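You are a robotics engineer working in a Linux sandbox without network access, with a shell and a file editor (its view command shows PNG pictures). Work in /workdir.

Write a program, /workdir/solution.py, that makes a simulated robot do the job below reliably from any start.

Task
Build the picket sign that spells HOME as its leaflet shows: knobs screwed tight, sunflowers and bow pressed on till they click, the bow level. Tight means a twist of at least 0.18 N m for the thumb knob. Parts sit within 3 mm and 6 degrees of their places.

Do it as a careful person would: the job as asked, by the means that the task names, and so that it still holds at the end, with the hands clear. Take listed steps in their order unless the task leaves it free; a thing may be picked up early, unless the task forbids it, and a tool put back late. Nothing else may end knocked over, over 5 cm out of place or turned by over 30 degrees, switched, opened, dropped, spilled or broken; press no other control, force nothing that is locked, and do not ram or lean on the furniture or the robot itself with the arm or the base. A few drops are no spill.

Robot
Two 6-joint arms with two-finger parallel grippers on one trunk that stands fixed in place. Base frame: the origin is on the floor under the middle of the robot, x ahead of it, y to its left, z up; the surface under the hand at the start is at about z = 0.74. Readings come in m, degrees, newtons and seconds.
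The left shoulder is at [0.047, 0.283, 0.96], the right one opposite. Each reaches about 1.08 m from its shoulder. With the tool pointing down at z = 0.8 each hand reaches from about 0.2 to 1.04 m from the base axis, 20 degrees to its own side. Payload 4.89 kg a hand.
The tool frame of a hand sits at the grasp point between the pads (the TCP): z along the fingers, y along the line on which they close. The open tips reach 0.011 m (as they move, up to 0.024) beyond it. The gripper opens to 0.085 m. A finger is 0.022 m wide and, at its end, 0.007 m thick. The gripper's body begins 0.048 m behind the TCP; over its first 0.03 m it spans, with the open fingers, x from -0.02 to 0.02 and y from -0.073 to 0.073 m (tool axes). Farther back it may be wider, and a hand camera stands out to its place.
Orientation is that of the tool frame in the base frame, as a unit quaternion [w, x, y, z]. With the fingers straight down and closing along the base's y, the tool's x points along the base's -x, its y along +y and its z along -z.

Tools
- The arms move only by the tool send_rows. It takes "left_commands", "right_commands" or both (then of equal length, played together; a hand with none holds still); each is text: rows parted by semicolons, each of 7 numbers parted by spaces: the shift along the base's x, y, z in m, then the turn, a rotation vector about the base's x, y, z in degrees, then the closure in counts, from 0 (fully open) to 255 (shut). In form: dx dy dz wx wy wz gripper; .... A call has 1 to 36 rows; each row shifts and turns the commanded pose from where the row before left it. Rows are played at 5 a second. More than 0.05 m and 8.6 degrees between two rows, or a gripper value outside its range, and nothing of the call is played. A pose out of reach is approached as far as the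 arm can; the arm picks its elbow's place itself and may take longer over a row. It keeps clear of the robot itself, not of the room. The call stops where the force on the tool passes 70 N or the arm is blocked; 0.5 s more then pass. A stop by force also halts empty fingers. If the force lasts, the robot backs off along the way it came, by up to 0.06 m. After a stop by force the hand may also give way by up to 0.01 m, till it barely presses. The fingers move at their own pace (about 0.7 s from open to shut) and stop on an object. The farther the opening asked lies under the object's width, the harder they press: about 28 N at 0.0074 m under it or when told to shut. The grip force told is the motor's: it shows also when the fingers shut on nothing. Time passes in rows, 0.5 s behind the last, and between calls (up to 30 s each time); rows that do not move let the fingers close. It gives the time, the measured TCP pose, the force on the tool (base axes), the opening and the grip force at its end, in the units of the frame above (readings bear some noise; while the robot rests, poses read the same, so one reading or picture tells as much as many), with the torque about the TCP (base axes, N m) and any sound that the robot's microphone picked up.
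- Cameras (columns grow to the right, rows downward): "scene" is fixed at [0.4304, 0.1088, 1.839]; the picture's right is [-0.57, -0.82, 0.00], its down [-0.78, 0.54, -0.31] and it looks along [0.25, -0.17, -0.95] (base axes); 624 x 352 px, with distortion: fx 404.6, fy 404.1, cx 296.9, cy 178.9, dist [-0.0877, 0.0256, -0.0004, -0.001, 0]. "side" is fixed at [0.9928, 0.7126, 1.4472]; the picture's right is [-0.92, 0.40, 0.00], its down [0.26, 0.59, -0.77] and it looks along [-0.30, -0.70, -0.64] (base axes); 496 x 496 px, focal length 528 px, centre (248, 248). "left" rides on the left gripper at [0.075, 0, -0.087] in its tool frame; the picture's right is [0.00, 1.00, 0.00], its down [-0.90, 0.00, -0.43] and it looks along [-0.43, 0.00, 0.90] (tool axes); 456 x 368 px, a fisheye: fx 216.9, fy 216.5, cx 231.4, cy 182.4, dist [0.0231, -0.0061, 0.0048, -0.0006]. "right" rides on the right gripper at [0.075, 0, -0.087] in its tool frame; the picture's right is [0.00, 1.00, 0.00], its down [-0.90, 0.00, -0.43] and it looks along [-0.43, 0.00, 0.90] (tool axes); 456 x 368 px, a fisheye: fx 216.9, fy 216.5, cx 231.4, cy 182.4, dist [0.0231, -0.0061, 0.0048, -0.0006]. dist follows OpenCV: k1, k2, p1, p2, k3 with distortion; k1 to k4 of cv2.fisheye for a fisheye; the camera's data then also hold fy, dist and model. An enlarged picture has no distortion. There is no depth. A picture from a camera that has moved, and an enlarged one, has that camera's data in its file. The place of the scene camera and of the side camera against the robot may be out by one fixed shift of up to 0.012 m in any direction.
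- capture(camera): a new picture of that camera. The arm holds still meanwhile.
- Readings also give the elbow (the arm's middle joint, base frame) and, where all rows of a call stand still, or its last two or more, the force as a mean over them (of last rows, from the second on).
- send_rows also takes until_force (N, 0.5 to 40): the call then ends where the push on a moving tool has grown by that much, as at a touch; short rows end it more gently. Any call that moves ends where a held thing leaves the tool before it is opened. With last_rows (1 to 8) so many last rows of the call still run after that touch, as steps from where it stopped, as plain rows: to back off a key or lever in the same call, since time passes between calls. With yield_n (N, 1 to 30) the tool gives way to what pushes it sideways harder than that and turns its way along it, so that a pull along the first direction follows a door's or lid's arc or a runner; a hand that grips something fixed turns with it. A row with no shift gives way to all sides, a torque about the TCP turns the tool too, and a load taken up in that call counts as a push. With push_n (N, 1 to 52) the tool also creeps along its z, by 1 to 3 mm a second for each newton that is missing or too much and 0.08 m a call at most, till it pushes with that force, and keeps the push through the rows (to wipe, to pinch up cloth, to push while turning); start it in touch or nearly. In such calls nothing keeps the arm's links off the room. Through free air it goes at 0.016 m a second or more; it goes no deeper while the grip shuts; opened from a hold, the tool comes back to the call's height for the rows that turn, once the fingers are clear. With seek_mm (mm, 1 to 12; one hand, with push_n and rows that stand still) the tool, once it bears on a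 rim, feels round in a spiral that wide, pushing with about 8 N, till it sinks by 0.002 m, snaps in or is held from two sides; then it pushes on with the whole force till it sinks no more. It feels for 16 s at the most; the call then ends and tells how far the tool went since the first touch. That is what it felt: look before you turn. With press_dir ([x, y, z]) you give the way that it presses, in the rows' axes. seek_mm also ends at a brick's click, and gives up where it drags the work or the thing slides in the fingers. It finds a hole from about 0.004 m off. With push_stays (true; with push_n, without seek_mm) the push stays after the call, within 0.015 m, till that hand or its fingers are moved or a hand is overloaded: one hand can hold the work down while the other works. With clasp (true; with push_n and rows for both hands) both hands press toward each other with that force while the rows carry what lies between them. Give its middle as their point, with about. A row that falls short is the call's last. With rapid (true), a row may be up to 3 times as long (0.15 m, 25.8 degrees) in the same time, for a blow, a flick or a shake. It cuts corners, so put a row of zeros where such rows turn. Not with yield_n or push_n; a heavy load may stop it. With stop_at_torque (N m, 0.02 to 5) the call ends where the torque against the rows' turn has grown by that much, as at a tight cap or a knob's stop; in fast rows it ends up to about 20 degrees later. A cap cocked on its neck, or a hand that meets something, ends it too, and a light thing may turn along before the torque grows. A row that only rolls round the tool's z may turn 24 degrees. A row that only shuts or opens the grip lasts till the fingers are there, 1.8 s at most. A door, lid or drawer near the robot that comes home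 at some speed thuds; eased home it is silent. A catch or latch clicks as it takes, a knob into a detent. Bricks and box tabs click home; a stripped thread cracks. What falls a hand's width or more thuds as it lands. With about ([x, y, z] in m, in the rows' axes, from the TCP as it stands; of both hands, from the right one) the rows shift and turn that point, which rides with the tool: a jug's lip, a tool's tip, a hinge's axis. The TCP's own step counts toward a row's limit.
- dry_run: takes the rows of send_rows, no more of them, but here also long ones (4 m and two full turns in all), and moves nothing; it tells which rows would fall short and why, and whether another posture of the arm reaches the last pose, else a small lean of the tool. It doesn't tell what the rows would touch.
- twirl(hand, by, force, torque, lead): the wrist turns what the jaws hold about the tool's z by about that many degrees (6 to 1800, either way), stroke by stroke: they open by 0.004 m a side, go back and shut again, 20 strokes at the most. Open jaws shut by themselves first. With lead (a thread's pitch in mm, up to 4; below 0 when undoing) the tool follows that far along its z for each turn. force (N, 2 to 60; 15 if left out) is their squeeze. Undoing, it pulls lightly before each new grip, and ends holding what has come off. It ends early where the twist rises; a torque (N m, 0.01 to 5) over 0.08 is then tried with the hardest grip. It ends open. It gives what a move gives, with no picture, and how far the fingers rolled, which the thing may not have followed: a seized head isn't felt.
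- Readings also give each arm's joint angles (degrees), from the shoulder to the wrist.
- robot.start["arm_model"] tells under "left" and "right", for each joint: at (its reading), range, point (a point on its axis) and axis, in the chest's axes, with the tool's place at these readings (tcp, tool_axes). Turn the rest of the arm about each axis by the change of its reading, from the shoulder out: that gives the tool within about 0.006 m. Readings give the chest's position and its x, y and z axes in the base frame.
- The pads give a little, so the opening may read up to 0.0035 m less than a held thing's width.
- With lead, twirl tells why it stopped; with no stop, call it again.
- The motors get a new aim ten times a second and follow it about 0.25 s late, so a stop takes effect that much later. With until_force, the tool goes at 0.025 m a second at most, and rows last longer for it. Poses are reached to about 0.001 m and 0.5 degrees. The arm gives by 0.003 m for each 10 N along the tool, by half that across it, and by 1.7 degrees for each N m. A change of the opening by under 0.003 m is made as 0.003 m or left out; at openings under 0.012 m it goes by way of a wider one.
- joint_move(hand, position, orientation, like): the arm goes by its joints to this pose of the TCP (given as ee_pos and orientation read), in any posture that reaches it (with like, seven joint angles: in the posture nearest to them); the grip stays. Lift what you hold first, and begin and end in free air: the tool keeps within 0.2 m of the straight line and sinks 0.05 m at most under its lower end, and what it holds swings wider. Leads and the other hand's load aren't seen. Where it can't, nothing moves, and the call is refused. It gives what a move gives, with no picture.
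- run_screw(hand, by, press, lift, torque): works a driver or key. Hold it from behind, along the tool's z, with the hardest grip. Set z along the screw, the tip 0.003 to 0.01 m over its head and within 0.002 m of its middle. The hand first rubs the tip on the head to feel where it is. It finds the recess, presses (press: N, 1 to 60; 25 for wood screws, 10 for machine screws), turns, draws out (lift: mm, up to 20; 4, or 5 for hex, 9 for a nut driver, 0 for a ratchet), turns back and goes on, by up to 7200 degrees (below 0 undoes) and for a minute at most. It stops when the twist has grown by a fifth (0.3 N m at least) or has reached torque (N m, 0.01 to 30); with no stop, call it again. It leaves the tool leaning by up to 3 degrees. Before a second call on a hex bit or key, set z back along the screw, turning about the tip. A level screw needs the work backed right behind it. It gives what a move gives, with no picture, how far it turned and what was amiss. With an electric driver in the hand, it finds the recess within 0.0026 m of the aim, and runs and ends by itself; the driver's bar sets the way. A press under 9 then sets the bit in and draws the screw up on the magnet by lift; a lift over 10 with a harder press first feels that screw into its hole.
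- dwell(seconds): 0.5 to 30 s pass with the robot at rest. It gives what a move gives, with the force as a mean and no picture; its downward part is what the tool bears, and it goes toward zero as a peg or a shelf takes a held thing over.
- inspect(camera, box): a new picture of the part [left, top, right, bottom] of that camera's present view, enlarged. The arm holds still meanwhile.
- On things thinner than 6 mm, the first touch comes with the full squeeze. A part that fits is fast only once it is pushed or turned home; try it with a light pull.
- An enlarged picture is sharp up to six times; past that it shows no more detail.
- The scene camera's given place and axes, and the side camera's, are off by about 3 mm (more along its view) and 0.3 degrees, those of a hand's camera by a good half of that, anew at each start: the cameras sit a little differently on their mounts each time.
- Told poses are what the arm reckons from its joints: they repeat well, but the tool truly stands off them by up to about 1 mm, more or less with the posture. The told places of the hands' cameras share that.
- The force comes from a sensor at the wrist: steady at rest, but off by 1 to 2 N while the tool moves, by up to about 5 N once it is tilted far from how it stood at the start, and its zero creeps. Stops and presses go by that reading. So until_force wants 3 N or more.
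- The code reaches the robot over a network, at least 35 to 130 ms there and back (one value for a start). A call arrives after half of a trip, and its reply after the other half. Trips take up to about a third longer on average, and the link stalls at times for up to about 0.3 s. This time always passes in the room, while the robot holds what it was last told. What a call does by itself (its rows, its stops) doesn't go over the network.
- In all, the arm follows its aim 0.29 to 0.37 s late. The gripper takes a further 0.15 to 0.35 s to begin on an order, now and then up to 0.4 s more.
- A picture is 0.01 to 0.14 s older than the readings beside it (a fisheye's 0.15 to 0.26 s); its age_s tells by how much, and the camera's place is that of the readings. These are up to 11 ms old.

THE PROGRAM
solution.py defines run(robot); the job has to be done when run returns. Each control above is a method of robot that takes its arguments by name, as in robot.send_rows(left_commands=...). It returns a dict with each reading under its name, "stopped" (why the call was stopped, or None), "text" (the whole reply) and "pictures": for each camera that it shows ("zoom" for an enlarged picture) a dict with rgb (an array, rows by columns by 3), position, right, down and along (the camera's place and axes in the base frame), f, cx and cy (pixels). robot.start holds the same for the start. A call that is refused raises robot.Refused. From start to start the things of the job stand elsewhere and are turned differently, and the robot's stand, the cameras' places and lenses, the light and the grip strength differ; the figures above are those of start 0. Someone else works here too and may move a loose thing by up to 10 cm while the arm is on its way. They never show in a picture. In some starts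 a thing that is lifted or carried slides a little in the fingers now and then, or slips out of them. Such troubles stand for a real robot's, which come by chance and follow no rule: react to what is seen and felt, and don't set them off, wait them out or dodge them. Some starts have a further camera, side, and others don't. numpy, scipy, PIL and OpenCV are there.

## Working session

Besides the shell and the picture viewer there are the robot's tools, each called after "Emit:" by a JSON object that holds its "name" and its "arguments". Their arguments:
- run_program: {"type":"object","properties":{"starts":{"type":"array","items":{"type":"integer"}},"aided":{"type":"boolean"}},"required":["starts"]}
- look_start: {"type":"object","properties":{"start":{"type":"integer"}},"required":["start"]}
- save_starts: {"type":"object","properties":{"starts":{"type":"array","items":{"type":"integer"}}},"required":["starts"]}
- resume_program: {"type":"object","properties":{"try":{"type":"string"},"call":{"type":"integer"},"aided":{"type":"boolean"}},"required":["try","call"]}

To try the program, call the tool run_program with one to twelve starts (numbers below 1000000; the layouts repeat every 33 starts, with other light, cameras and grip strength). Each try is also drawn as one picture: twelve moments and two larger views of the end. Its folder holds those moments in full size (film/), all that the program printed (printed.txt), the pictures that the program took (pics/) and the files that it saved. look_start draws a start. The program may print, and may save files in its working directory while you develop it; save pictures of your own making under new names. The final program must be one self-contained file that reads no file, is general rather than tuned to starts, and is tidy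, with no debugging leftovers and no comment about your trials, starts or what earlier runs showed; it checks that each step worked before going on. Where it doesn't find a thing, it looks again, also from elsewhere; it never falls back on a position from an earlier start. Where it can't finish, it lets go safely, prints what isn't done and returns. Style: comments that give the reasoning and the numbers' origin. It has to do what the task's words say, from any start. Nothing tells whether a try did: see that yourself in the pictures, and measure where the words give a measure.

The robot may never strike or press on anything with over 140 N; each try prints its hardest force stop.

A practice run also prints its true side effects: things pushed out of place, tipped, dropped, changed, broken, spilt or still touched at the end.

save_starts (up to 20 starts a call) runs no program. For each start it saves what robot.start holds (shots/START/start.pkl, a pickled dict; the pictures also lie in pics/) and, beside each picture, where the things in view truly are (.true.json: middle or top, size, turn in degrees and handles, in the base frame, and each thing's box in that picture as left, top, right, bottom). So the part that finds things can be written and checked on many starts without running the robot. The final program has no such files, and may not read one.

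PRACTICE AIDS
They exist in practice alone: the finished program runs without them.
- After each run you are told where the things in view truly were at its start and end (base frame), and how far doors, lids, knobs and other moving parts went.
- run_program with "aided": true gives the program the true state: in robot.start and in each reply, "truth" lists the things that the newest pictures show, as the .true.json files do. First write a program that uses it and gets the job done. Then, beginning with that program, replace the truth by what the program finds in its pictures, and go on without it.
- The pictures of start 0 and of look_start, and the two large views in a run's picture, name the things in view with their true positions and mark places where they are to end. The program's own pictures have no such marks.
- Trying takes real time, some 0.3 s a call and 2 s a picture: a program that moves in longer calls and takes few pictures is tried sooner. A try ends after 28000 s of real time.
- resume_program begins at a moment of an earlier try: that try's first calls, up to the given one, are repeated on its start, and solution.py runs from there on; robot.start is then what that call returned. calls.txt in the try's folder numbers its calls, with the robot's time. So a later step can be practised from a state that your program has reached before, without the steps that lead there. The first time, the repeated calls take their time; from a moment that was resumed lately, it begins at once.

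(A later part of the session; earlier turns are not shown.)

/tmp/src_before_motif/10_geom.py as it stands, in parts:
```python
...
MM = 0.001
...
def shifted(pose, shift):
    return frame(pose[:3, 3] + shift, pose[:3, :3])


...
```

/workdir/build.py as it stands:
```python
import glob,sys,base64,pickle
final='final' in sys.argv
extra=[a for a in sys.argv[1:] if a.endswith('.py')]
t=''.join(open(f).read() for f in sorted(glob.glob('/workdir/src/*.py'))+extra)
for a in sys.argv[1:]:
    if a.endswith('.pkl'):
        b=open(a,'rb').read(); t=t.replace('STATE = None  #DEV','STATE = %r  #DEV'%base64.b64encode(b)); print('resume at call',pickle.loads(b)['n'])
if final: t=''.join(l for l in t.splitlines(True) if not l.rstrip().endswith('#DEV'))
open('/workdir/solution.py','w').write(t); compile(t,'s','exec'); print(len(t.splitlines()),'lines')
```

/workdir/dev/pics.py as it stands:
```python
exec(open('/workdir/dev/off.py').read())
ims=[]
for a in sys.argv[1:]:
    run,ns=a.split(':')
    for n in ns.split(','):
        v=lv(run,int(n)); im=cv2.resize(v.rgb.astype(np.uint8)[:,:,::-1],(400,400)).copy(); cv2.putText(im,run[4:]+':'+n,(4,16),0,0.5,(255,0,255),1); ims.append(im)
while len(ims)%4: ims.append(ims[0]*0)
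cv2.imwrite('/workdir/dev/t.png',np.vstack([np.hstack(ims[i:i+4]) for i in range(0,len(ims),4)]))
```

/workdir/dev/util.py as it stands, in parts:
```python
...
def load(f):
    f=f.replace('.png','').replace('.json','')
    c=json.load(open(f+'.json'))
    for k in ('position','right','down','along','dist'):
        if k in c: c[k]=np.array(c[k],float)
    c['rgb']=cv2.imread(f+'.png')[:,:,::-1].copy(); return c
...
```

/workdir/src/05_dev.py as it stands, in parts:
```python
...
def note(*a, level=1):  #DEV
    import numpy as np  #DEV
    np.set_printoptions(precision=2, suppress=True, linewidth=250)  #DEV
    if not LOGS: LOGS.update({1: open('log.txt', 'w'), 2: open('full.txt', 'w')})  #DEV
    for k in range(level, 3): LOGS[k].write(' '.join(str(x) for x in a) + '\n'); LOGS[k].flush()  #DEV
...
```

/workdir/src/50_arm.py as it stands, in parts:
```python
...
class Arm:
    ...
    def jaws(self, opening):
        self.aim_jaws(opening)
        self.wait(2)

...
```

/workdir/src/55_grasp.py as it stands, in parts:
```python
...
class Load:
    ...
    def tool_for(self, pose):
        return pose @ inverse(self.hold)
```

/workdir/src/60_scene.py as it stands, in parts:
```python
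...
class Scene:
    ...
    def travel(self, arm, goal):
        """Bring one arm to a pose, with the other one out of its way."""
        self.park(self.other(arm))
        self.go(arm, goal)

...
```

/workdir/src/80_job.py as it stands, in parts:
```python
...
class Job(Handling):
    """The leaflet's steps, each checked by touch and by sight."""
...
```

```bash
cd /workdir && cat src/70_handling.py; cat src/55_grasp.py
```

```text
# ---------------------------------------------------------------- picking up and putting down

GIVE = 0.3 * MM  # how far the arm gives along the tool for each newton
SQUEEZE = 0.0  # the opening that asks for the full grip


def lean_cost(tool):
    return lean_of(tool) / 30 + (lean_of(tool) / 28) ** 2


def failure_cost(tool, failed):
    """Poses with the pads where they have failed before are dear, the very same ones dearer."""
    return sum(2 + 1.5 * (turn_between(tool, other) < 25) for other in failed
               if np.linalg.norm((tool - other)[:3, 3]) < 0.012
               and abs(tool[:3, 1] @ other[:3, 1]) > 0.94)


class Handling(Scene):
    """Choosing a grasp, taking a part with it and laying it down again."""

    # ---- planning

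    def picks(self, part, mounting):
        """All ways to take a part where it lies, as (cost, arm, grasp), cheapest first."""
        if part.model.period == ROUND:  # turn its frame so that spin 0 closes along a level line
            axis = part.pose[:3, 2]
            level = unit(np.cross(UP, axis * [1, 1, 0] if 1 < tilt(part.pose) < 179 else [1, 0, 0]))
            across = unit(np.cross(level, axis))
            part.pose = frame(part.pose[:3, 3], np.c_[across, np.cross(axis, across), axis])
        found = []
        for grasp in grasps_of(part, mounting):
            tool = part.pose @ grasp.tool
            if grasp.slack > 0 and lean_of(tool) < 50:
                cost = (grasp.cost + grasp.faces.cost * (3 if mounting else 1) + lean_cost(tool)
                        + abs(lean_and_spin(tool[:3, :3])[1]) / 400
                        + failure_cost(tool, part.failed))
                found += [(cost + (arm is not self.arm_for(part)), arm, grasp)
                          for arm in self.arms if self.may_go(arm, tool)]
        return sorted(found, key=lambda pick: pick[0])

    def may_go(self, arm, tool):
        """Whether an arm can work at this pose and draw back from it, clear of the parked one."""
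        return (all(arm.reaches(shifted(tool, -back * tool[:3, 2])) for back in (0, 0.035))
                and arm.sense * (tool[1, 3] - self.berth(self.other(arm))[1, 3]) > 0.18)

    def rehearse(self, arm, *stations):
        """Whether the robot would take a hand down to each pose, once the other one is parked.

        Only the robot knows where an arm meets the trunk or the other arm."""
        other, goals = self.other(arm), []
        for tool in stations:
            behind = arm.nearest(shifted(tool, -0.045 * tool[:3, 2]))
            goals += [arm.nearest(shifted(behind, 0.04 * UP)), tool, behind]
        first, then = other.strides(self.berth(other)), arm.strides(*goals)
        try:
            reply = self.robot.dry_run(**other.commands(first + [np.zeros(6)] * len(then)),
                                       **arm.commands([np.zeros(6)] * len(first) + then))
        except self.robot.Refused:  # the way winds too much for one call
            note('    REHEARSAL REFUSED')  #DEV
            return False
        if 'fall short' in reply['text']: note('      rehearsal', reply['text'])  #DEV
        return 'fall short' not in reply['text']

    def crowding(self, tool, opening, bodies, overlap=1.5 * MM):
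        """A cost for how near the hand comes to things; infinite where it would hit them. The
        hand's outline is a generous one, so a little overlap is no contact yet."""
        points = hand_at(tool, opening)
        ground = self.room.over_ground(points)
        gap = min(clearance(points, bodies), clearance(points, self.room.leaflet) - 0.008)
        if ground < 0 or gap < -overlap:
            return np.inf
        return (max(0.0, 1.5 - ground / MM) + max(0.0, 4 - gap / MM)) / 1.5

    def plan(self, part, picks, goals):
        """The cheapest way to carry a part, or None; goals(grasp) gives (cost, pose) to end in."""
        best, others = Carry(None, None, None, None, np.inf), self.others(part)
        for cost, arm, grasp in picks:
            if cost >= best.cost:
                break
            tool = part.pose @ grasp.tool
            # Wide jaws forgive more; narrow ones fit between neighbours.
            crowded, opening = min(
                (self.crowding(tool, opening, others) + extra, opening) for extra, opening in
                ((0, grasp.width + 0.016), (1, grasp.width + 0.008)))
            if cost + crowded >= best.cost:
                continue
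            ends = [(cost + crowded + extra + lean_cost(goal @ grasp.tool)
                     + turn_between(goal @ grasp.tool, tool) / 400, goal)
                    for extra, goal in goals(grasp)]
            for total, goal in sorted(ends, key=lambda end: end[0]):
                if total < best.cost and self.may_go(arm, goal @ grasp.tool):
                    total += self.crowding(goal @ grasp.tool, grasp.width + 0.004, others)
                    if total < best.cost:
                        if not self.rehearse(arm, tool, goal @ grasp.tool):
                            break
                        best = Carry(arm, grasp, opening, goal, total)
        return best

    def plan_mounting(self, part, target):
        goals = [(0, goal) for goal in alike(target, part.model)]
        return self.plan(part, self.picks(part, True), lambda grasp: goals)

    def free_spots(self, part, target):
        """Flat places to put a part down: bare table, the two lanes of the board beside the back,
        which carry no support sticks, or where such a part lay at first. The nearest to the target
        come first."""
        others, spots = self.others(part) + self.room.leaflet, []

        def patch(margin):
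            low, high = part.model.corners.min(0) - margin, part.model.corners.max(0) + margin
            return list(itertools.product(*np.linspace(low, high, 24).T[:2], [0.006]))

        wide, narrow = patch(0.012), patch(0)
        for x, y in itertools.product(np.arange(-0.13, 0.3, 0.03), np.arange(-0.57, 0.58, 0.03)):
            lane = 0.18 < abs(y) < 0.25
            pose = frame(np.r_[carry(self.back.pose, [x, y, 0])[:2], BOARD_Z if lane else TABLE_Z],
                         self.back.pose[:3, :3])
            area = carry(pose, wide)
            on_board = within(self.room.board, area)
            if ((on_board.all() and np.ptp(area[:, 1]) < 0.09 if lane else not on_board.any())
                    and within(self.room.table, area, 0.02).all()
                    and clearance(area, others) > 0.008):
                spots.append(pose)
        for kind, pose in self.beds:
            area = carry(pose, narrow)
            # Pickets and rails rest on sticks, and evenly only if they lie square to the board.
            square = abs(wrap(heading(pose) - heading(self.back.pose), 180)) < 6
            if (MODELS[kind] is MODELS[part.kind] and (square or part.model.radius < 0.05)
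                    and within(self.room.board, area, -0.003).all()
                    and clearance(area, others) > 0.004):
                spots.append(pose)
        if part.model.period == 360:  # the wrist's stops may allow one way round only
            middle = frame(part.model.middle)
            spots += [pose @ middle @ frame(axes=rot_z(180)) @ inverse(middle) for pose in spots]
        return sorted(spots, key=lambda pose: np.linalg.norm(
            carry(pose, part.model.middle)[:2] - target[:2, 3]) + turn_between(pose, target) / 9000)

    @staticmethod
    def lay_downs(part, grasp, spot):
        """Poses in which to let a part go on a spot, with their costs. The hand can't lean more
        than 45 degrees, but a part rights itself from a lean, and one that is upside down gains
        by being laid on its side."""
        found, spun = [], rot_z(grasp.spin)
        righting = TUMBLING.get(part.kind, 45 if part.overturned else 0)
        turns = range(0, 360, 30 if righting else part.model.period)
        for left in {grasp.pitch - np.clip(grasp.pitch, -lean, lean) for lean in (25, 35, 45)}:
            if left and not righting:
                continue
            tipped = frame(axes=spun @ rot([0, -left, 0]) @ spun.T)
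            lowest = min(carry(tipped, part.model.corners)[:, 2].min(),
                         hand_at(tipped @ grasp.tool, grasp.width)[:, 2].min() - 1.5 * MM)
            cost = abs(left) / (12 if abs(left) <= righting else 3)
            found += [(cost, shifted(spot @ frame(axes=rot_z(turn)) @ tipped, -lowest * UP))
                      for turn in turns]
        return found

    def plan_restaging(self, part, target):
        """A way to lay a part down somewhere from where it can be mounted."""
        picks, plans = self.picks(part, False), [Carry(None, None, None, None, np.inf)]
        lying, tried = part.pose, []
        for spot in self.free_spots(part, target):
            if any(np.linalg.norm(spot - other) < 0.05 for other in tried):
                continue
            part.pose = spot
            onward = self.plan_mounting(part, target).cost
            part.pose = lying
            if onward < 5:
                tried.append(spot)
                goals = functools.partial(self.lay_downs, part, spot=spot)
                plans.append(self.plan(part, picks, goals))
                plans[-1].cost += onward
            if plans[-1].cost < 6 or len(tried) > 9:
                break
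        return min(plans, key=lambda plan: plan.cost)

    # ---- taking

    @staticmethod
    def touch_down(arm, way, steps, force=5):
        """Move by the steps (mm) along a direction till something pushes back; short steps stop
        more gently. Tells whether something did."""
        rows = [np.r_[way * step * MM, 0, 0, 0] for step in steps]
        return bool(arm.play(rows, until_force=force))

    def hover(self, arm, tool, opening):
        arm.aim_jaws(opening)
        self.travel(arm, self.standoff(arm, shifted(tool, -0.045 * tool[:3, 2]), 0.005))

    def straddle(self, arm, tool, grasp):
        """Bring the open fingers down round a part; False if they don't get deep enough."""
        way = tool[:3, 2]
        arm.settle(shifted(tool, -0.027 * way))
        touched = self.touch_down(arm, way, [4] * 5 + [2, 2, 1, 1, 1])
        short = (tool - arm.pose)[:3, 3] @ way
        if short > (min(2.5 * MM, grasp.slack + 0.5 * MM) if touched else 5 * MM):
            note('    BLOCKED', short, touched)  #DEV
            return False
        arm.settle(shifted(tool, -way * (short + MM if touched else 0)))
        return True

    def refit(self, part, views):
        """Improve a located part's pose with a further picture; False if it has been moved."""
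        if not self.shows(views[-1], part):
            note('    MOVED')  #DEV
            return False
        lean = 0.2 if tilt(part.pose) < 1 else 2
        part.pose = fit_pose(part.model, part.pose, views, CLOSE, (2, 2, 2, lean, lean, 2),
                             self.others(part)).pose
        note('    refit', show(part.pose))  #DEV
        return True

    def close_on(self, part, plan, views):
        """Go in, correcting the aim with a picture before and after, and shut the jaws."""
        arm, grasp = plan.arm, plan.grasp
        self.hover(arm, part.pose @ grasp.tool, plan.opening)
        views = views + [arm.picture(part.surround(0.008))]
        if not (self.refit(part, views) and self.straddle(arm, part.pose @ grasp.tool, grasp)
                and self.refit(part, views + [arm.picture(part.surround(0.006))])):
            return False
        aside, way = (part.pose @ grasp.tool - arm.pose)[:3, 3], arm.pose[:3, 2]
        arm.settle(shifted(arm.pose, aside - way * (aside @ way)))
        arm.jaws(SQUEEZE)
        note('    gripped', arm.opening, 'hold', show(inverse(arm.pose) @ part.pose))  #DEV
        if -4.5 * MM < arm.opening - grasp.width < 2 * MM:  # the pads may give by 3.5 mm
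            return True
        note('    WRONG WIDTH')  #DEV
        arm.jaws(plan.opening)
        return False

    def take(self, part, plan, views):
        """Pick a part up; returns the load, or None."""
        arm = plan.arm
        part.failed.append(part.pose @ plan.grasp.tool)  # till it is seen to work
        if not self.close_on(part, plan, views):
            arm.slide(-0.04 * arm.pose[:3, 2])
            return None
        hold = inverse(arm.pose) @ part.pose
        # The pads centre the part between them, while it still lies at the height it had.
        hold = shifted(hold, [0, -carry(hold, plan.grasp.centre)[1], 0])
        arm.load = load = Load(arm, part, plan.grasp, hold)
        self.look_at_load(load, (1.5, 1, 0.2, 0.3, 0.3, 2))
        if self.touch_down(arm, UP, [5] * 6, 6):  # no part weighs a newton, so it is caught
            note('    CAUGHT')  #DEV
            self.let_go(load)
            return None
        part.fast, part.failed = False, []
        return load

    @staticmethod
    def look_at_load(load, spread=None):
        """Measure how the part sits in the jaws; tells whether it was seen well.

        Without a spread, it is taken for one that may have slid down or swung between the pads.
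        """
        part, far = load.part, spread is None
        spread = spread or (0.5, 0.2, 2, 0.3, 1.5, 0.7)
        if part.kind == 'sunflower':  # its heart alone doesn't show a lean
            spread = spread[:3] + STILL[3:]
        part.pose = load.pose
        view = load.arm.picture(part.surround(0.005))

        def fit_from(hold):
            return fit_pose(part.model, view.tool @ hold, [view], (4,) + CLOSE, spread,
                            axes=view.tool[:3, :3])

        fit = fit_from(load.hold)
        if far and fit.share < 0.5:
            pads = frame(carry(load.hold, load.grasp.centre))
            best = max((fit_from(shifted(pads, [x, 0, z]) @ frame(axes=rot([0, pitch, 0]))
                                 @ inverse(pads) @ load.hold)
                        for x, z, pitch in itertools.product((-0.004, 0, 0.004), (0, 0.005),
                                                             (-14, -7, 0, 7, 14))),
                       key=lambda fit: fit.share)
            note('    SLID? %.2f %.2f' % (fit.share, best.share))  #DEV
            fit = best if best.share > fit.share + 0.1 else fit
        hold, part.pose = inverse(view.tool) @ fit.pose, fit.pose
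        note('    in hand', view.number, 'shift', (hold - load.hold)[:3, 3] * 1000, 'turn', rotvec(hold[:3, :3] @ load.hold[:3, :3].T), 'share %.2f' % fit.share, 'w', load.arm.opening)  #DEV
        load.hold = hold
        return fit.share > 0.25

    # ---- putting down

    @staticmethod
    def unload(arm):
        """Draw back till the tool no longer presses, or it would spring forward when opened."""
        for _ in range(4):
            if arm.force[2] > 2.5:
                arm.slide(UP * GIVE * (arm.force[2] + 1), rest=2)

    def let_go(self, load, spare=0.003):
        """Take the push off, open just enough and draw the fingers out."""
        arm = load.arm
        arm.load, load.part.pose = None, load.pose
        self.unload(arm)
        arm.jaws(load.width + spare)
        arm.slide(-0.03 * arm.pose[:3, 2], 0.01)

    def put_down(self, load, goal):
        self.travel(load.arm, shifted(load.tool_for(goal), UP * 0.03))
        self.look_at_load(load)
        if not load.arm.move(shifted(load.tool_for(goal), UP * 0.008), rest=0, until_force=6):
            self.touch_down(load.arm, -UP, [1] * 22, 4)
        self.let_go(load, 0.01)

    def set_aside(self, load):
        """Lay a part down flat on a free place, or else where it was taken from."""
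        part, others = load.part, self.others(load.part)
        note('    SET ASIDE')  #DEV
        for spot in self.free_spots(part, load.origin):
            goal = nearest_alike(spot, part.model, load.pose)
            tool = load.tool_for(goal)
            if self.may_go(load.arm, tool) and self.crowding(tool, load.width + 0.01, others) < 2:
                return self.put_down(load, goal)
        return self.put_down(load, load.origin)

    @staticmethod
    def give_up_load(arm):
        """After a slip: the part lies somewhere below the hand."""
        load, arm.load = arm.load, None
        note('    DROPPED at', show(load.pose), arm.reply['time_s'])  #DEV
        load.part.pose = frame(np.r_[load.pose[:2, 3], BOARD_Z], rot_z(heading(load.pose)))
        arm.jaws(load.width + 0.004)


# ---------------------------------------------------------------- grasps

class Part:
    """A piece of the kit. A plaque's name is known only once it has been read."""

    def __init__(self, kind, pose):
        self.kind, self.name, self.pose = kind, kind, pose
        self.spot, self.seat = (0, 0, 0), None  # once mounted: its place (mm) and pose on the back
        self.fast = False  # whether it has been felt to go home
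        self.failed = []  # the tool's poses at which a grasp came to nothing
        self.put_off = 0  # how often no grasp was found

    @property
    def model(self):
        return MODELS[self.name]

    @property
    def bodies(self):
        return self.model.at(self.pose)

    @property
    def middle(self):
        return carry(self.pose, self.model.middle)

    @property
    def corners(self):
        return carry(self.pose, self.model.corners)

    @property
    def overturned(self):
        return tilt(self.pose) > 75

    def surround(self, margin):
        """Points round the part, for framing a picture."""
        return np.vstack([self.corners + margin * way for way in SIX_WAYS])


# A pair of faces to take a part by, in mm and degrees. spins: the turns of the jaws that meet them
# (0 closes along the part's y); middle, tips: the heights of the faces' middle and of the finger
# tips; offsets: how far along the faces the grip may lie from the part's middle; pitch: how far the
# tool may lean about its closing line and still mount the part; aside: the shift in the tool's x
# and y by which the held part uncovers its place for the hand's camera; play: how far from their
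# middle the 22 mm pads may take a small part; roll: how far off square they may meet the faces,
# just to move a part that lies rolled over (they then hold it by two opposite edges).
Faces = collections.namedtuple('Faces',
                               'spins width middle tips offsets pitch aside cost play roll',
                               defaults=((0,), 0, (0, 0), 0, 0, 0))


class Grip:
    """How a kind is held and put on, in mm.

    entry: how far over its place the part first meets what it goes onto.
    rest: how far over its place it stops under a light push, once it is on.
    """

    def __init__(self, faces, entry, rest=0):
        self.faces, self.entry, self.rest = faces, entry * MM, rest * MM


ALONG_Y, ALONG_X, EVERY_WAY = (0, 180), (90, 270), range(0, 360, 30)
STUB = PEG_TOP - 2 * PLANK  # what stands out of the rails
# A picket's boss offers less hold than its edges, but is free however the picket has fallen.
PICKET_GRIP = Grip([Faces(ALONG_Y, 52, 5, 2.2, (0, -20, 20, -40, 40), pitch=20, aside=(0, 55)),
                    Faces(ALONG_Y, 15.6, 12.8, 10, aside=(0, 55), cost=2.5),
                    Faces(ALONG_X, 15.6, 12.8, 10, pitch=20, aside=(-45, 0), cost=2.5)], PEG_TOP)
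GRIPS = {
    'white picket': PICKET_GRIP,
    'green picket': PICKET_GRIP,
    'rail': Grip([Faces(ALONG_X, 26, 5, 2.2, (0, -15, 15, -66, 66), pitch=30, aside=(0, 40),
                        roll=30)], PEG_TOP - PLANK),
    'knob': Grip([Faces(EVERY_WAY, 27.2, 10.5, 4, play=6)], STUB, rest=6),
    'sunflower': Grip([Faces(EVERY_WAY, 37, 15, 7, pitch=10, play=6)], STUB, rest=1.6),
    'plaque': Grip([Faces(ALONG_Y, 50, 10, 6, (0, -10, 10), pitch=20, aside=(-40, 0)),
                    Faces(ALONG_X, 56, 10, 6, (0, -10, 10), pitch=20, aside=(-40, 0), cost=0.2)],
                   BOSS_TOP - PLANK),
    'bow': Grip([Faces(ALONG_Y, 46, 6, 2.2, pitch=10, play=6),
                 Faces(ALONG_X, 11.4, 6, 2.2, pitch=10, cost=0.2)], POST_TOP - POST_SHOULDER),
}
# The small parts may be found lying any way up. They right themselves from these leans (degrees),
# about two thirds of those at which their weight passes over the edge of their foot.
TUMBLING = {'knob': 25, 'sunflower': 25, 'bow': 35}


class Grasp:
    """One way to hold a part. In the part's frame, tool is the tool's pose and centre the place
    between the pads; dodge shifts the fingers away from what the part lies on or beside."""

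    def __init__(self, faces, spin, pitch, roll, offset, dodge):
        self.name = spin, faces.width, roll, offset, (dodge * 1000).round(1).tolist()  #DEV
        self.faces, self.spin, self.pitch, self.width = faces, spin, pitch, faces.width * MM
        self.centre = rot_z(spin) @ [offset * MM, 0, faces.middle * MM]
        self.cost = abs(offset) / 30 + abs(roll) / 10 + np.linalg.norm(dodge) / (2 * MM)
        axes = rot_z(spin) @ rot([roll, 0, 0]) @ rot([0, pitch, 0]) @ DOWN
        depth, lean = (faces.middle - faces.tips) * MM, np.radians(abs(pitch))
        if abs(pitch) <= 30:  # a leaning pad's corner mustn't come much lower than upright tips do
            dodge = dodge + UP * max(0.0, 9 * MM * np.sin(lean) - depth * (1 - np.cos(lean)))
        beyond = depth + self.width / 4 * np.sin(np.radians(abs(roll)))  # to get at the lower edge
        self.tool = frame(self.centre + dodge - axes[:, 2] * (tip_reach(self.width) - beyond), axes)
        # The tips have to come within 1 mm of the faces' middle; slack is what they have to spare.
        self.slack = depth + dodge @ axes[:, 2] + 1 * MM


def grasps_of(part, mounting):
    """The grasps that suit a part: those to mount it with, or all by which it can be moved."""
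    up = part.pose[2, :3]
    for faces in GRIPS[part.kind].faces:
        if mounting:
            pitches = range(-faces.pitch, faces.pitch + 1, 5)
        elif part.kind in TUMBLING:
            pitches = range(-180, 180, 10)
        else:
            pitches = range(-180, 180, 15) if part.overturned else range(-30, 31, 10)
        rolls = [0] if mounting or tilt(part.pose) < 10 else range(-faces.roll, faces.roll + 1, 15)
        for spin, roll in itertools.product(faces.spins, rolls):
            dodges = [up * lift for lift in ((0, 2, 4, 6) if tilt(part.pose) > 3 else (0,))]
            if faces.play and not (mounting and part.kind == 'knob'):  # it turns on the tool's axis
                dodges += [np.cross(up, rot_z(spin)[:, 1]) * faces.play * side for side in (-1, 1)]
            for pitch, offset, dodge in itertools.product(pitches, faces.offsets, dodges):
                yield Grasp(faces, spin, pitch, roll, offset, dodge * MM)


@functools.lru_cache(maxsize=None)
def hand_cloud(opening_mm):
    """Points on the fingers, the gripper's body, the camera and the wrist, in the tool frame."""
    solids = gripper_solids(opening_mm * MM) + [
        prism(oblong(20, 100, -25, 25), -76, -135), prism(oblong(-55, 55, -55, 55), -140, -300)]
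    points = []
    for solid in solids:
        faces = np.sort(ConvexHull(solid.corners).simplices)
        for edge in {pair for face in faces for pair in itertools.combinations(face, 2)}:
            a, b = solid.corners[list(edge)]
            count = int(np.linalg.norm(a - b) / max(0.004, solid.radius / 5)) + 2
            points.append(np.linspace(a, b, count))
    return np.unique(np.vstack(points).round(5), axis=0)


def clearance(points, bodies):
    """The least distance from the points to the (solid, pose) bodies, up to 30 mm."""
    least = 0.03
    for solid, pose in bodies:
        near = np.linalg.norm(points - carry(pose, solid.middle), axis=1) < solid.radius + least
        if near.any():
            least = min(least, solid.gap(carry(inverse(pose), points[near])).min())
    return least


def hand_at(pose, opening):
    return carry(pose, hand_cloud(round(opening / MM)))


def alike(pose, model):
    """The poses in which a part looks the same as in this one."""
    return [pose @ frame(axes=rot_z(turn)) for turn in range(0, 360, model.period or 30)]


def turn_between(a, b):
    return np.linalg.norm(rotvec(a[:3, :3] @ b[:3, :3].T))


def nearest_alike(pose, model, other):
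    """Of the poses that look like this one, that which is turned most like the other."""
    if model.period == ROUND:
        return frame(pose[:3, 3], rot(swing(other[:3, 2], pose[:3, 2])) @ other[:3, :3])
    return min(alike(pose, model), key=lambda turned: turn_between(turned, other))


def lean_of(tool):
    return angle(tool[:3, 2], -UP)


class Carry:
    """A plan to bring a part somewhere: the arm, its grasp, how far the jaws open round the part,
    and the part's pose at the end."""

    def __init__(self, arm, grasp, opening, goal, cost):
        self.arm, self.grasp, self.opening, self.goal, self.cost = arm, grasp, opening, goal, cost


class Load:
    """A part in an arm's jaws; hold is its pose in the tool frame, origin where it lay."""

    def __init__(self, arm, part, grasp, hold):
        self.arm, self.part, self.grasp, self.hold = arm, part, grasp, hold
        self.width, self.origin = arm.opening, part.pose

    @property
    def pose(self):
        return self.arm.pose @ self.hold

    def tool_for(self, pose):
        return pose @ inverse(self.hold)
```

```bash
cd /workdir && cat src/05_dev.py; ls src; cat dev/ev.sh dev/lg.sh; sed -n 1,60p src/00*.py 2>/dev/null; sed -n 1,40p src/10_geom.py
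```

```text
import pickle, os, time, base64  #DEV
LOGS = {}  #DEV
SHOTS = []  #DEV
def note(*a, level=1):  #DEV
    import numpy as np  #DEV
    np.set_printoptions(precision=2, suppress=True, linewidth=250)  #DEV
    if not LOGS: LOGS.update({1: open('log.txt', 'w'), 2: open('full.txt', 'w')})  #DEV
    for k in range(level, 3): LOGS[k].write(' '.join(str(x) for x in a) + '\n'); LOGS[k].flush()  #DEV
def keep(arm, shot, view):  #DEV
    view.number = len(SHOTS); SHOTS.append(0)  #DEV
    pickle.dump(dict(shot={k: v for k, v in shot.items() if k != 'rgb'}, jpg=cv2.imencode('.png', shot['rgb'])[1].tobytes(), mount=arm.mount, opening=arm.opening, tool=arm.pose, tint=arm.tint, side=arm.side, time=arm.reply['time_s']), open('v%03d.pkl' % view.number, 'wb'))  #DEV
    note('    view', view.number, level=2)  #DEV
def show(T): return '%s tilt %.1f head %.2f' % ((T[:3, 3] * 1000).round(1), tilt(T), heading(T))  #DEV
def extras(reply): return {k: v for k, v in reply.items() if not k.startswith(('left', 'right', 'chest', 'text', 'pictures', 'arm_model', 'time_s', 'truth')) and v is not None}  #DEV
class Counted:  #DEV
    def __init__(self, robot): self.r, self.start, self.Refused, self.n = robot, robot.start, robot.Refused, 0  #DEV
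    def __getattr__(self, name):  #DEV
        def call(**k): self.n += 1; return getattr(self.r, name)(**k)  #DEV
        return call  #DEV
def checkpoint(job, name):  #DEV
    part = lambda p: dict(p.__dict__)  #DEV
    d = dict(n=job.robot.n, beds=job.beds, arms=[{k: (v if k != 'lens' else dict(v, rgb=v['rgb'].shape)) for k, v in a.__dict__.items() if k not in ('robot', 'reply')} for a in job.arms], room=dict(table=job.room.table, board=job.room.board, leaflet=[(s.corners, p) for s, p in job.room.leaflet]), back=part(job.back), loose=[part(p) for p in job.loose], mounted=[part(p) for p in job.mounted])  #DEV
    pickle.dump(d, open('state_%s.pkl' % name, 'wb')); note('checkpoint', name, 'call', d['n'])  #DEV
def restore(robot, blob, cls):  #DEV
    d = pickle.loads(base64.b64decode(blob)); job = cls.__new__(cls); job.robot = robot; robot.n = d['n']; job.beds = d.get('beds', [])  #DEV
    def make(cls, fields): o = cls.__new__(cls); o.__dict__.update(fields); return o  #DEV
    def part(fields): p = Part(fields['kind'], fields['pose']); p.__dict__.update(fields); return p  #DEV
    job.arms = [make(Arm, dict({'level': 140, **a}, robot=robot, load=None, heard='', lens=dict(a['lens'], rgb=np.zeros(a['lens']['rgb'], np.uint8)))) for a in d['arms']]  #DEV
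    for a in job.arms: a.read(robot.start)  #DEV
    job.room = make(Room, dict(d['room'], leaflet=[(Solid(c), p) for c, p in d['room']['leaflet']]))  #DEV
    job.back, job.loose, job.mounted = part(d['back']), [part(p) for p in d['loose']], [part(p) for p in d['mounted']]  #DEV
    return job  #DEV
STATE = None  #DEV
05_dev.py
10_geom.py
20_models.py
30_fit.py
40_survey.py
50_arm.py
55_grasp.py
60_scene.py
70_handling.py
80_job.py
for d in /workdir/runs/$1*; do echo "== $(basename $d)"; awk '/^STEP/{s=$0; next} /[A-Z]{4,}/{if(s){print substr(s,1,40); s=""} print}' $d/log.txt | cut -c1-${2:-170} | uniq -c | sed 's/^ *1 //' | head -${3:-40}; done
grep -vE "shows|flat |stock|refit|refind|letters|checkpoint|wreath \[-" /workdir/runs/$1*/log.txt | cut -c1-${2:-200}
"""Build the HOME picket sign as its leaflet shows, with two arms and their hand cameras.

The hands first photograph the table and find the kit's parts by colour. Each part is then measured
by fitting a model of its outline to close-ups, taken, measured again in the jaws, and lowered onto
its pegs by feel. Knobs are turned till the twist rises; sunflowers and bow are pressed till they
click. A step counts as done only once the part has been seen in its place. A part that has slipped
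or been moved is searched for and taken anew, and one that lies awkwardly is first laid down flat.

Poses are 4 x 4 matrices in the base frame. Lengths are in metres and angles in degrees, unless
a comment says millimetres.
"""

import collections
import functools
import itertools

import cv2
import numpy as np
from scipy.ndimage import gaussian_filter
from scipy.spatial import ConvexHull
from scipy.spatial.transform import Rotation

MM = 0.001
UP = np.array([0.0, 0.0, 1.0])
SIX_WAYS = np.vstack([np.eye(3), -np.eye(3)])


# ---------------------------------------------------------------- geometry

def unit(v):
    return np.asarray(v, float) / np.linalg.norm(v)


def rot(vector):
    """Rotation matrix of a rotation vector in degrees."""
    return Rotation.from_rotvec(np.asarray(vector, float), degrees=True).as_matrix()


def rotvec(matrix):
    return Rotation.from_matrix(matrix).as_rotvec(degrees=True)
```

```bash
cd /workdir && cat > dev/mkdrop.py <<'EOF'
import sys
k, off, stop = int(sys.argv[1]), eval(sys.argv[2]), int(sys.argv[3])
open('/workdir/dev/x_one.py','w').write('''

# practice only: let go of one part over the sign
_put_on, _DONE = Job.put_on, set()
def put_on(self, load, host, seat):
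    k, arm = len(self.mounted), load.arm
    if k == %d and k not in _DONE:
        _DONE.add(k)
        tool = load.tool_for(host.pose @ seat)
        self.travel(arm, shifted(tool, np.array(%r) * MM))
        note('    TEST DROP')
        arm.load = None
        arm.jaws(load.width + 0.003)
        arm.load = load
        raise Dropped
    return _put_on(self, load, host, seat)
Job.put_on = put_on
STOP = %d
''' % (k, off, stop))
EOF
grep -n "TEST DROP\|checkpoint 05" runs/028_start108/log.txt runs/028_start110/log.txt | head -20; grep -n "TEST DROP\|checkpoint 14" runs/028_start99/log.txt | tail -3;  grep -n "TEST DROP\|checkpoint 17" runs/028_start109/log.txt | tail -3
python3 dev/mkdrop.py 5 '[-40,0,42]' 6; python3 build.py dev/x_one.py runs/028_start108/state_05.pkl
```

```text
runs/028_start108/log.txt:67:    TEST DROP [-0.55 -3.04 59.49]
runs/028_start108/log.txt:111:    TEST DROP [-14.71 -81.8   51.  ]
runs/028_start108/log.txt:164:checkpoint 05 call 349
runs/028_start108/log.txt:178:    TEST DROP [-39.96   0.01  42.  ]
runs/028_start110/log.txt:126:    TEST DROP [ 3.07  1.63 43.94]
runs/028_start110/log.txt:173:    TEST DROP [52.81 -0.07 42.  ]
runs/028_start110/log.txt:229:checkpoint 05 call 553
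runs/028_start110/log.txt:243:    TEST DROP [-38.62   1.49  42.  ]
337:    TEST DROP [  3.9  -74.32  46.03]
405:checkpoint 14 call 881
421:    TEST DROP [39.2  39.89 55.02]
488:    TEST DROP [ 49.16 -46.92  56.91]
510:checkpoint 17 call 1106
526:    TEST DROP [ 44.36 -46.05  56.98]
resume at call 349
2406 lines
```

Emit:
{"name": "resume_program", "arguments": {"try": "028_start108", "call": 349}}

```text
start 108: the program ran to its end; ended at 929 s after 297 calls; force stops 0; side effects: none; picture: runs/029_start108/film.png
truly, at the start (base frame, m): sign back middle [0.65, -0.065, 0.769], turned -90.0 degrees; white picket middle [0.596, 0.32, 0.765], turned -90.0 degrees; green picket middle [0.596, 0.235, 0.765], turned -90.0 degrees; white picket middle [0.596, -0.365, 0.765], turned -90.0 degrees; green picket middle [0.596, -0.45, 0.765], turned -90.0 degrees; cross rail middle [0.497, -0.065, 0.761], turned -90.0 degrees; cross rail middle [0.8, -0.065, 0.761], turned -90.0 degrees; letter h plaque middle [0.832, 0.229, 0.756], turned 156.0 degrees; wreath plaque middle [0.822, 0.32, 0.765], turned -117.0 degrees; letter m plaque middle [0.746, -0.399, 0.757], turned -2.0 degrees; letter e plaque middle [0.832, -0.349, 0.756], turned -57.0 degrees; thumb knob middle [0.503, 0.178, 0.758], turned 94.0 degrees; sunflower button middle [0.64, 0.145, 0.759], turned -90.0 degrees; thumb knob middle [0.551, 0.113, 0.758], turned -97.0 degrees; sunflower button middle [0.705, 0.145, 0.759], turned -90.0 degrees; thumb knob middle [0.471, -0.261, 0.758], turned 34.0 degrees
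truly, at the end (base frame, m): sign back middle [0.65, -0.065, 0.769], turned -90.0 degrees; white picket middle [0.649, 0.034, 0.771], turned -90.0 degrees; green picket middle [0.649, -0.032, 0.771], turned -90.0 degrees; white picket middle [0.649, -0.098, 0.771], turned -90.0 degrees; green picket middle [0.649, -0.164, 0.771], turned -90.0 degrees; cross rail middle [0.516, -0.065, 0.761], turned -90.0 degrees; cross rail middle [0.7, -0.065, 0.776], turned -90.0 degrees; letter h plaque middle [0.832, 0.229, 0.756], turned 156.0 degrees; wreath plaque middle [0.822, 0.32, 0.765], turned -117.0 degrees; letter m plaque middle [0.746, -0.399, 0.757], turned -2.0 degrees; letter e plaque middle [0.832, -0.349, 0.756], turned -57.0 degrees; thumb knob middle [0.503, 0.178, 0.758], turned 94.0 degrees; sunflower button middle [0.64, 0.145, 0.759], turned -90.0 degrees; thumb knob middle [0.551, 0.113, 0.758], turned -97.0 degrees; sunflower button middle [0.705, 0.145, 0.759], turned -90.0 degrees; thumb knob middle [0.471, -0.261, 0.758], turned 34.0 degrees
Stopped: the rail didn't go on
Not mounted: rail, knob, knob, knob, knob, sunflower, sunflower, sunflower, sunflower, H, wreath, M, E, bow
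```

```bash
cd /workdir && cut -c1-220 runs/029_start108/log.txt | grep -v "shows\|stock" | head -120
```

```text
checkpoint 05 call 349
STEP 5 rail (-62.0, 0, 9.0) t 486.0
    refind [(0.83, [-2.0, -2.0], -2.0, 'rail')]
      flat 0.45 [497.2 -65.2 757.1] tilt 0.1 head -0.05 free 0.46 [497.2 -65.2 757.1] tilt 0.4 head -0.05
      flat 0.45 [497.2 -65.2 757.1] tilt 0.1 head -0.05 free 0.47 [497.3 -65.2 757.1] tilt 1.2 head -0.05
  located rail [497.2 -65.2 757.1] tilt 0.1 head -0.05 share 0.45 views 0 
  plan direct left (90, 26, 0, 0, [0.0, -0.0, 0.0]) pitch 0 open 42 cost 1.3 goal [575.4 -65.2 772. ] tilt 0.0 head -0.11
    refit [497.3 -65.2 757. ] tilt 0.1 head -0.03
    refit [497.3 -65.2 757. ] tilt 0.2 head -0.03
    gripped 0.026 hold [-0.1  0.2 26.1] tilt 179.7 head -89.97
    in hand 5 shift [ 0.02 -0.2  -0.23] turn [0.   0.16 0.02] share 0.51 w 0.026
    TEST DROP
    DROPPED at [535.  -65.2 814. ] tilt 0.2 head -0.04 519.4
    refind [(0.82, [-20.0, 1.0], -2.0, 'rail')]
      flat 0.17 [517.2 -65.3 755.4] tilt 0.1 head -0.01 free 0.14 [517.6 -65.2 753.5] tilt 1.4 head 0.33
      flat 0.17 [517.2 -65.3 755.4] tilt 0.1 head -0.01 free 0.56 [512.8 -65.2 757.6] tilt 37.7 head -0.04
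  located rail [512.8 -65.2 757.6] tilt 37.7 head -0.04 share 0.56 views 6 
  NO PLAN
    refind [(0.81, [-2.0, -0.0], 2.0, 'rail')]
      flat 0.27 [515.3 -67.5 749. ] tilt 0.0 head -0.06 free 0.27 [515.3 -67.2 749. ] tilt 0.1 head -0.04
      flat 0.27 [515.3 -67.5 749. ] tilt 0.0 head -0.05 free 0.69 [513.3 -64.9 757.2] tilt 37.9 head 0.05
  located rail [513.3 -64.9 757.2] tilt 37.9 head 0.05 share 0.69 views 9 
  plan RESTAGE left (90, 26, -30, 15, [-1.2, 0.0, 1.6]) pitch -10 open 34 cost 13.6 goal [498.  -63.  767.2] tilt 0.0 head -2.00
    refit [513.3 -65.  757.2] tilt 37.9 head 0.04
    BLOCKED 0.012227309018919831 True
    refind [(0.82, [-2.0, 1.0], 2.0, 'rail')]
      flat 0.16 [517.5 -65.2 755.3] tilt 0.1 head -0.08 free 0.15 [517.5 -65.3 755. ] tilt 0.4 head -0.11
      flat 0.16 [517.4 -65.3 755.4] tilt 0.1 head -0.07 free 0.44 [513.2 -65.3 757.1] tilt 37.0 head -0.13
  located rail [513.2 -65.3 757.1] tilt 37.0 head -0.13 share 0.44 views 13 
  NO PLAN
    refind [(0.81, [-2.0, 1.0], -2.0, 'rail')]
      flat 0.18 [516.8 -61.3 747.3] tilt 0.1 head 0.15 free 0.13 [516.7 -61.6 746.8] tilt 0.7 head 0.16
      flat 0.18 [516.8 -61.3 747.3] tilt 0.1 head 0.15 free 0.51 [512.7 -64.1 757.9] tilt 36.3 head 0.18
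  located rail [512.7 -64.1 757.9] tilt 36.3 head 0.18 share 0.51 views 16 
  plan RESTAGE left (90, 26, -30, -15, [-1.2, 0.0, 1.6]) pitch 0 open 42 cost 11.8 goal [498.  -63.  767.1] tilt 0.0 head -2.00
    refit [513.1 -64.5 756.8] tilt 36.3 head 0.32
    BLOCKED 0.01643376411182621 True
    refind [(0.82, [-2.0, -2.0], 2.0, 'rail')]
      flat 0.28 [515.  -67.8 749.1] tilt 0.0 head 0.07 free 0.25 [515.3 -67.1 748.5] tilt 0.3 head 0.21
      flat 0.28 [515.  -67.9 749.1] tilt 0.0 head 0.06 free 0.68 [513.  -65.3 757.3] tilt 37.9 head 0.11
  located rail [513.  -65.3 757.3] tilt 37.9 head 0.11 share 0.68 views 20 
  plan RESTAGE left (270, 26, 30, 15, [-1.2, 0.0, 1.6]) pitch -10 open 34 cost 15.5 goal [498.  -63.  767.2] tilt 0.0 head -2.00
    refit [513.  -65.2 757.3] tilt 37.9 head 0.09
    BLOCKED 0.01232764497578649 True
    refind [(0.81, [-0.0, 1.0], 2.0, 'rail')]
      flat 0.17 [517.6 -65.2 755.5] tilt 0.1 head -0.09 free 0.17 [517.7 -65.3 755.2] tilt 0.5 head -0.20
      flat 0.17 [517.6 -65.3 755.5] tilt 0.1 head -0.09 free 0.49 [513.4 -65.2 757.1] tilt 37.1 head -0.07
  located rail [513.4 -65.2 757.1] tilt 37.1 head -0.07 share 0.49 views 24 
  plan RESTAGE left (90, 26, -30, 15, [-1.2, -0.0, 1.6]) pitch -10 open 34 cost 17.1 goal [498.  -63.  767.2] tilt 0.0 head -2.00
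    refit [513.2 -65.3 757.3] tilt 37.3 head -0.07
    BLOCKED 0.011412853260679388 True
    refind [(0.82, [-2.0, -0.0], -2.0, 'rail')]
      flat 0.17 [517.2 -65.1 755.7] tilt 0.1 head 0.09 free 0.17 [517.4 -65.1 754.9] tilt 0.8 head 0.26
      flat 0.17 [517.2 -65.1 755.7] tilt 0.1 head 0.09 free 0.58 [513.1 -65.2 757.4] tilt 37.6 head 0.01
  located rail [513.1 -65.2 757.4] tilt 37.6 head 0.01 share 0.58 views 28 
  plan RESTAGE left (270, 26, 30, 15, [-1.2, 0.0, 1.6]) pitch -10 open 34 cost 19.2 goal [498.  -63.  767.2] tilt 0.0 head -2.00
    refit [513.  -65.1 757.4] tilt 37.7 head 0.06
    BLOCKED 0.011703753564123327 True
    refind [(0.82, [-0.0, -0.0], -2.0, 'rail')]
      flat 0.25 [515.3 -66.2 749.1] tilt 0.1 head -0.10 free 0.25 [515.3 -66.1 749.2] tilt 0.2 head -0.08
      flat 0.26 [515.3 -66.8 749.2] tilt 0.1 head -0.03 free 0.70 [513.3 -65.  757.4] tilt 37.8 head 0.09
  located rail [513.3 -65.  757.4] tilt 37.8 head 0.09 share 0.70 views 32 
  plan RESTAGE left (90, 26, -30, 15, [-1.2, 0.0, 1.6]) pitch -10 open 34 cost 20.6 goal [498.  -63.  767.2] tilt 0.0 head -2.00
    refit [513.4 -65.1 757.2] tilt 37.8 head 0.11
    BLOCKED 0.011868764333030883 True
    refind [(0.81, [-2.0, 1.0], 2.0, 'rail')]
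      flat 0.18 [517.1 -65.2 755.6] tilt 0.1 head -0.04 free 0.17 [517.2 -65.1 755.2] tilt 0.5 head -0.16
      flat 0.18 [517.1 -65.2 755.6] tilt 0.1 head -0.04 free 0.48 [512.9 -65.1 757.1] tilt 37.3 head -0.06
  located rail [512.9 -65.1 757.1] tilt 37.3 head -0.06 share 0.48 views 36 
  plan RESTAGE left (270, 26, 30, 15, [-1.2, -0.0, 1.6]) pitch -10 open 34 cost 22.6 goal [498.  -63.  767.2] tilt 0.0 head -2.00
    refit [513.1 -65.1 756.8] tilt 37.2 head -0.01
    BLOCKED 0.012002111420552634 True
    refind [(0.81, [-2.0, -0.0], 2.0, 'rail')]
      flat 0.04 [517.6 -57.7 744.2] tilt 0.1 head -0.27 free 0.05 [517.8 -57.9 744.3] tilt 0.2 head -0.04
      flat 0.16 [517.2 -65.  755.7] tilt 0.1 head 0.09 free 0.56 [513.  -65.1 757.4] tilt 37.7 head 0.04
  located rail [513.  -65.1 757.4] tilt 37.7 head 0.04 share 0.56 views 40 
  plan RESTAGE left (90, 26, -30, 15, [-1.2, 0.0, 1.6]) pitch -10 open 34 cost 24.2 goal [498.  -63.  767.2] tilt 0.0 head -2.00
    refit [513.2 -65.2 756.9] tilt 37.6 head 0.09
    BLOCKED 0.012438583016176404 True
    refind [(0.83, [-2.0, 1.0], 2.0, 'rail')]
      flat 0.27 [515.1 -66.6 749.3] tilt 0.0 head -0.01 free 0.27 [515.2 -66.5 749.2] tilt 0.2 head 0.01
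      flat 0.27 [515.1 -66.6 749.3] tilt 0.0 head -0.01 free 0.64 [513.2 -65.  757.5] tilt 37.7 head -0.07
  located rail [513.2 -65.  757.5] tilt 37.7 head -0.07 share 0.64 views 44 
  NO PLAN
    refind [(0.82, [-2.0, 1.0], 2.0, 'rail')]
      flat 0.18 [517.2 -64.9 755.8] tilt 0.1 head 0.15 free 0.18 [517.3 -65.1 755.5] tilt 0.4 head 0.04
      flat 0.18 [517.2 -64.9 756. ] tilt 0.1 head 0.09 free 0.44 [512.8 -65.  757.7] tilt 37.2 head 0.16
  located rail [512.8 -65.  757.7] tilt 37.2 head 0.16 share 0.44 views 47 
  NO PLAN
    refind [(0.82, [-2.0, -0.0], 2.0, 'rail')]
      flat 0.01 [518.4 -64.8 743.5] tilt 0.2 head 0.57 free 0.09 [519.  -67.4 742.9] tilt 3.3 head 1.81
      flat 0.17 [517.2 -65.2 755.8] tilt 0.1 head 0.13 free 0.58 [513.1 -65.2 757.4] tilt 37.6 head 0.08
  located rail [513.1 -65.2 757.4] tilt 37.6 head 0.08 share 0.58 views 50 
  NO PLAN
TRACE Traceback (most recent call last):
  File "solution.py", line 2379, in run
    job.build()
    ~~~~~~~~~^^
  File "solution.py", line 2354, in build
    self.do_step(name, spot)
    ~~~~~~~~~~~~^^^^^^^^^^^^
  File "solution.py", line 2318, in do_step
    raise Unfinished(f"the {name} didn't go on")
<run_path>.Unfinished: the rail didn't go on
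```

```bash
cd /workdir && python3 dev/pics.py 029_start108:6,7,8,12,19,23 && cat dev/off.py && grep -n "" runs/029_start108/calls.txt | sed -n 385,410p | cut -c1-250
```

```text
# offline: whole program + helpers; job(run,'09') rebuilds the Job of a checkpoint without a robot
import glob,json,sys,time,pickle,base64
exec(''.join(open(f).read() for f in sorted(glob.glob('/workdir/src/*.py'))))
_t=open('/workdir/dev/vis.py').read().split('\n'); exec('\n'.join(_t[2:]))
def note(*a,level=1):
    if level==1 and VERB: print(*a)
VERB=True
class _R:
    n=0; Refused=KeyError
    def dry_run(s,**k): return {'text':''}
    def __init__(s): s.start=pickle.load(open('/workdir/shots/0/start.pkl','rb'))
def job(run,name):
    v=VERB; j=restore(_R(),base64.b64encode(open('/workdir/runs/%s/state_%s.pkl'%(run,name),'rb').read()),Job); return j
_lv=lv
def lv(run,n):
    v=_lv(run,n); v.load=[]; return v
385:385 537.8 s dry_run
386:386 539.8 s dry_run
387:387 541.7 s dry_run
388:388 546.3 s send_rows
389:389 546.3 s capture
390:390 548.6 s send_rows
391:391 548.6 s inspect
392:392 551.0 s send_rows
393:393 551.0 s inspect
394:394 553.8 s dry_run
395:395 554.6 s dry_run
396:396 554.7 s dry_run
397:397 555.8 s dry_run
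398:398 556.7 s dry_run
399:399 557.9 s dry_run
400:400 557.9 s dry_run
401:401 559.9 s dry_run
402:402 561.2 s dry_run
403:403 561.3 s dry_run
404:404 561.9 s dry_run
405:405 563.2 s dry_run
406:406 563.9 s dry_run
407:407 564.7 s dry_run
408:408 564.8 s dry_run
409:409 569.4 s send_rows
410:410 569.4 s inspect
```

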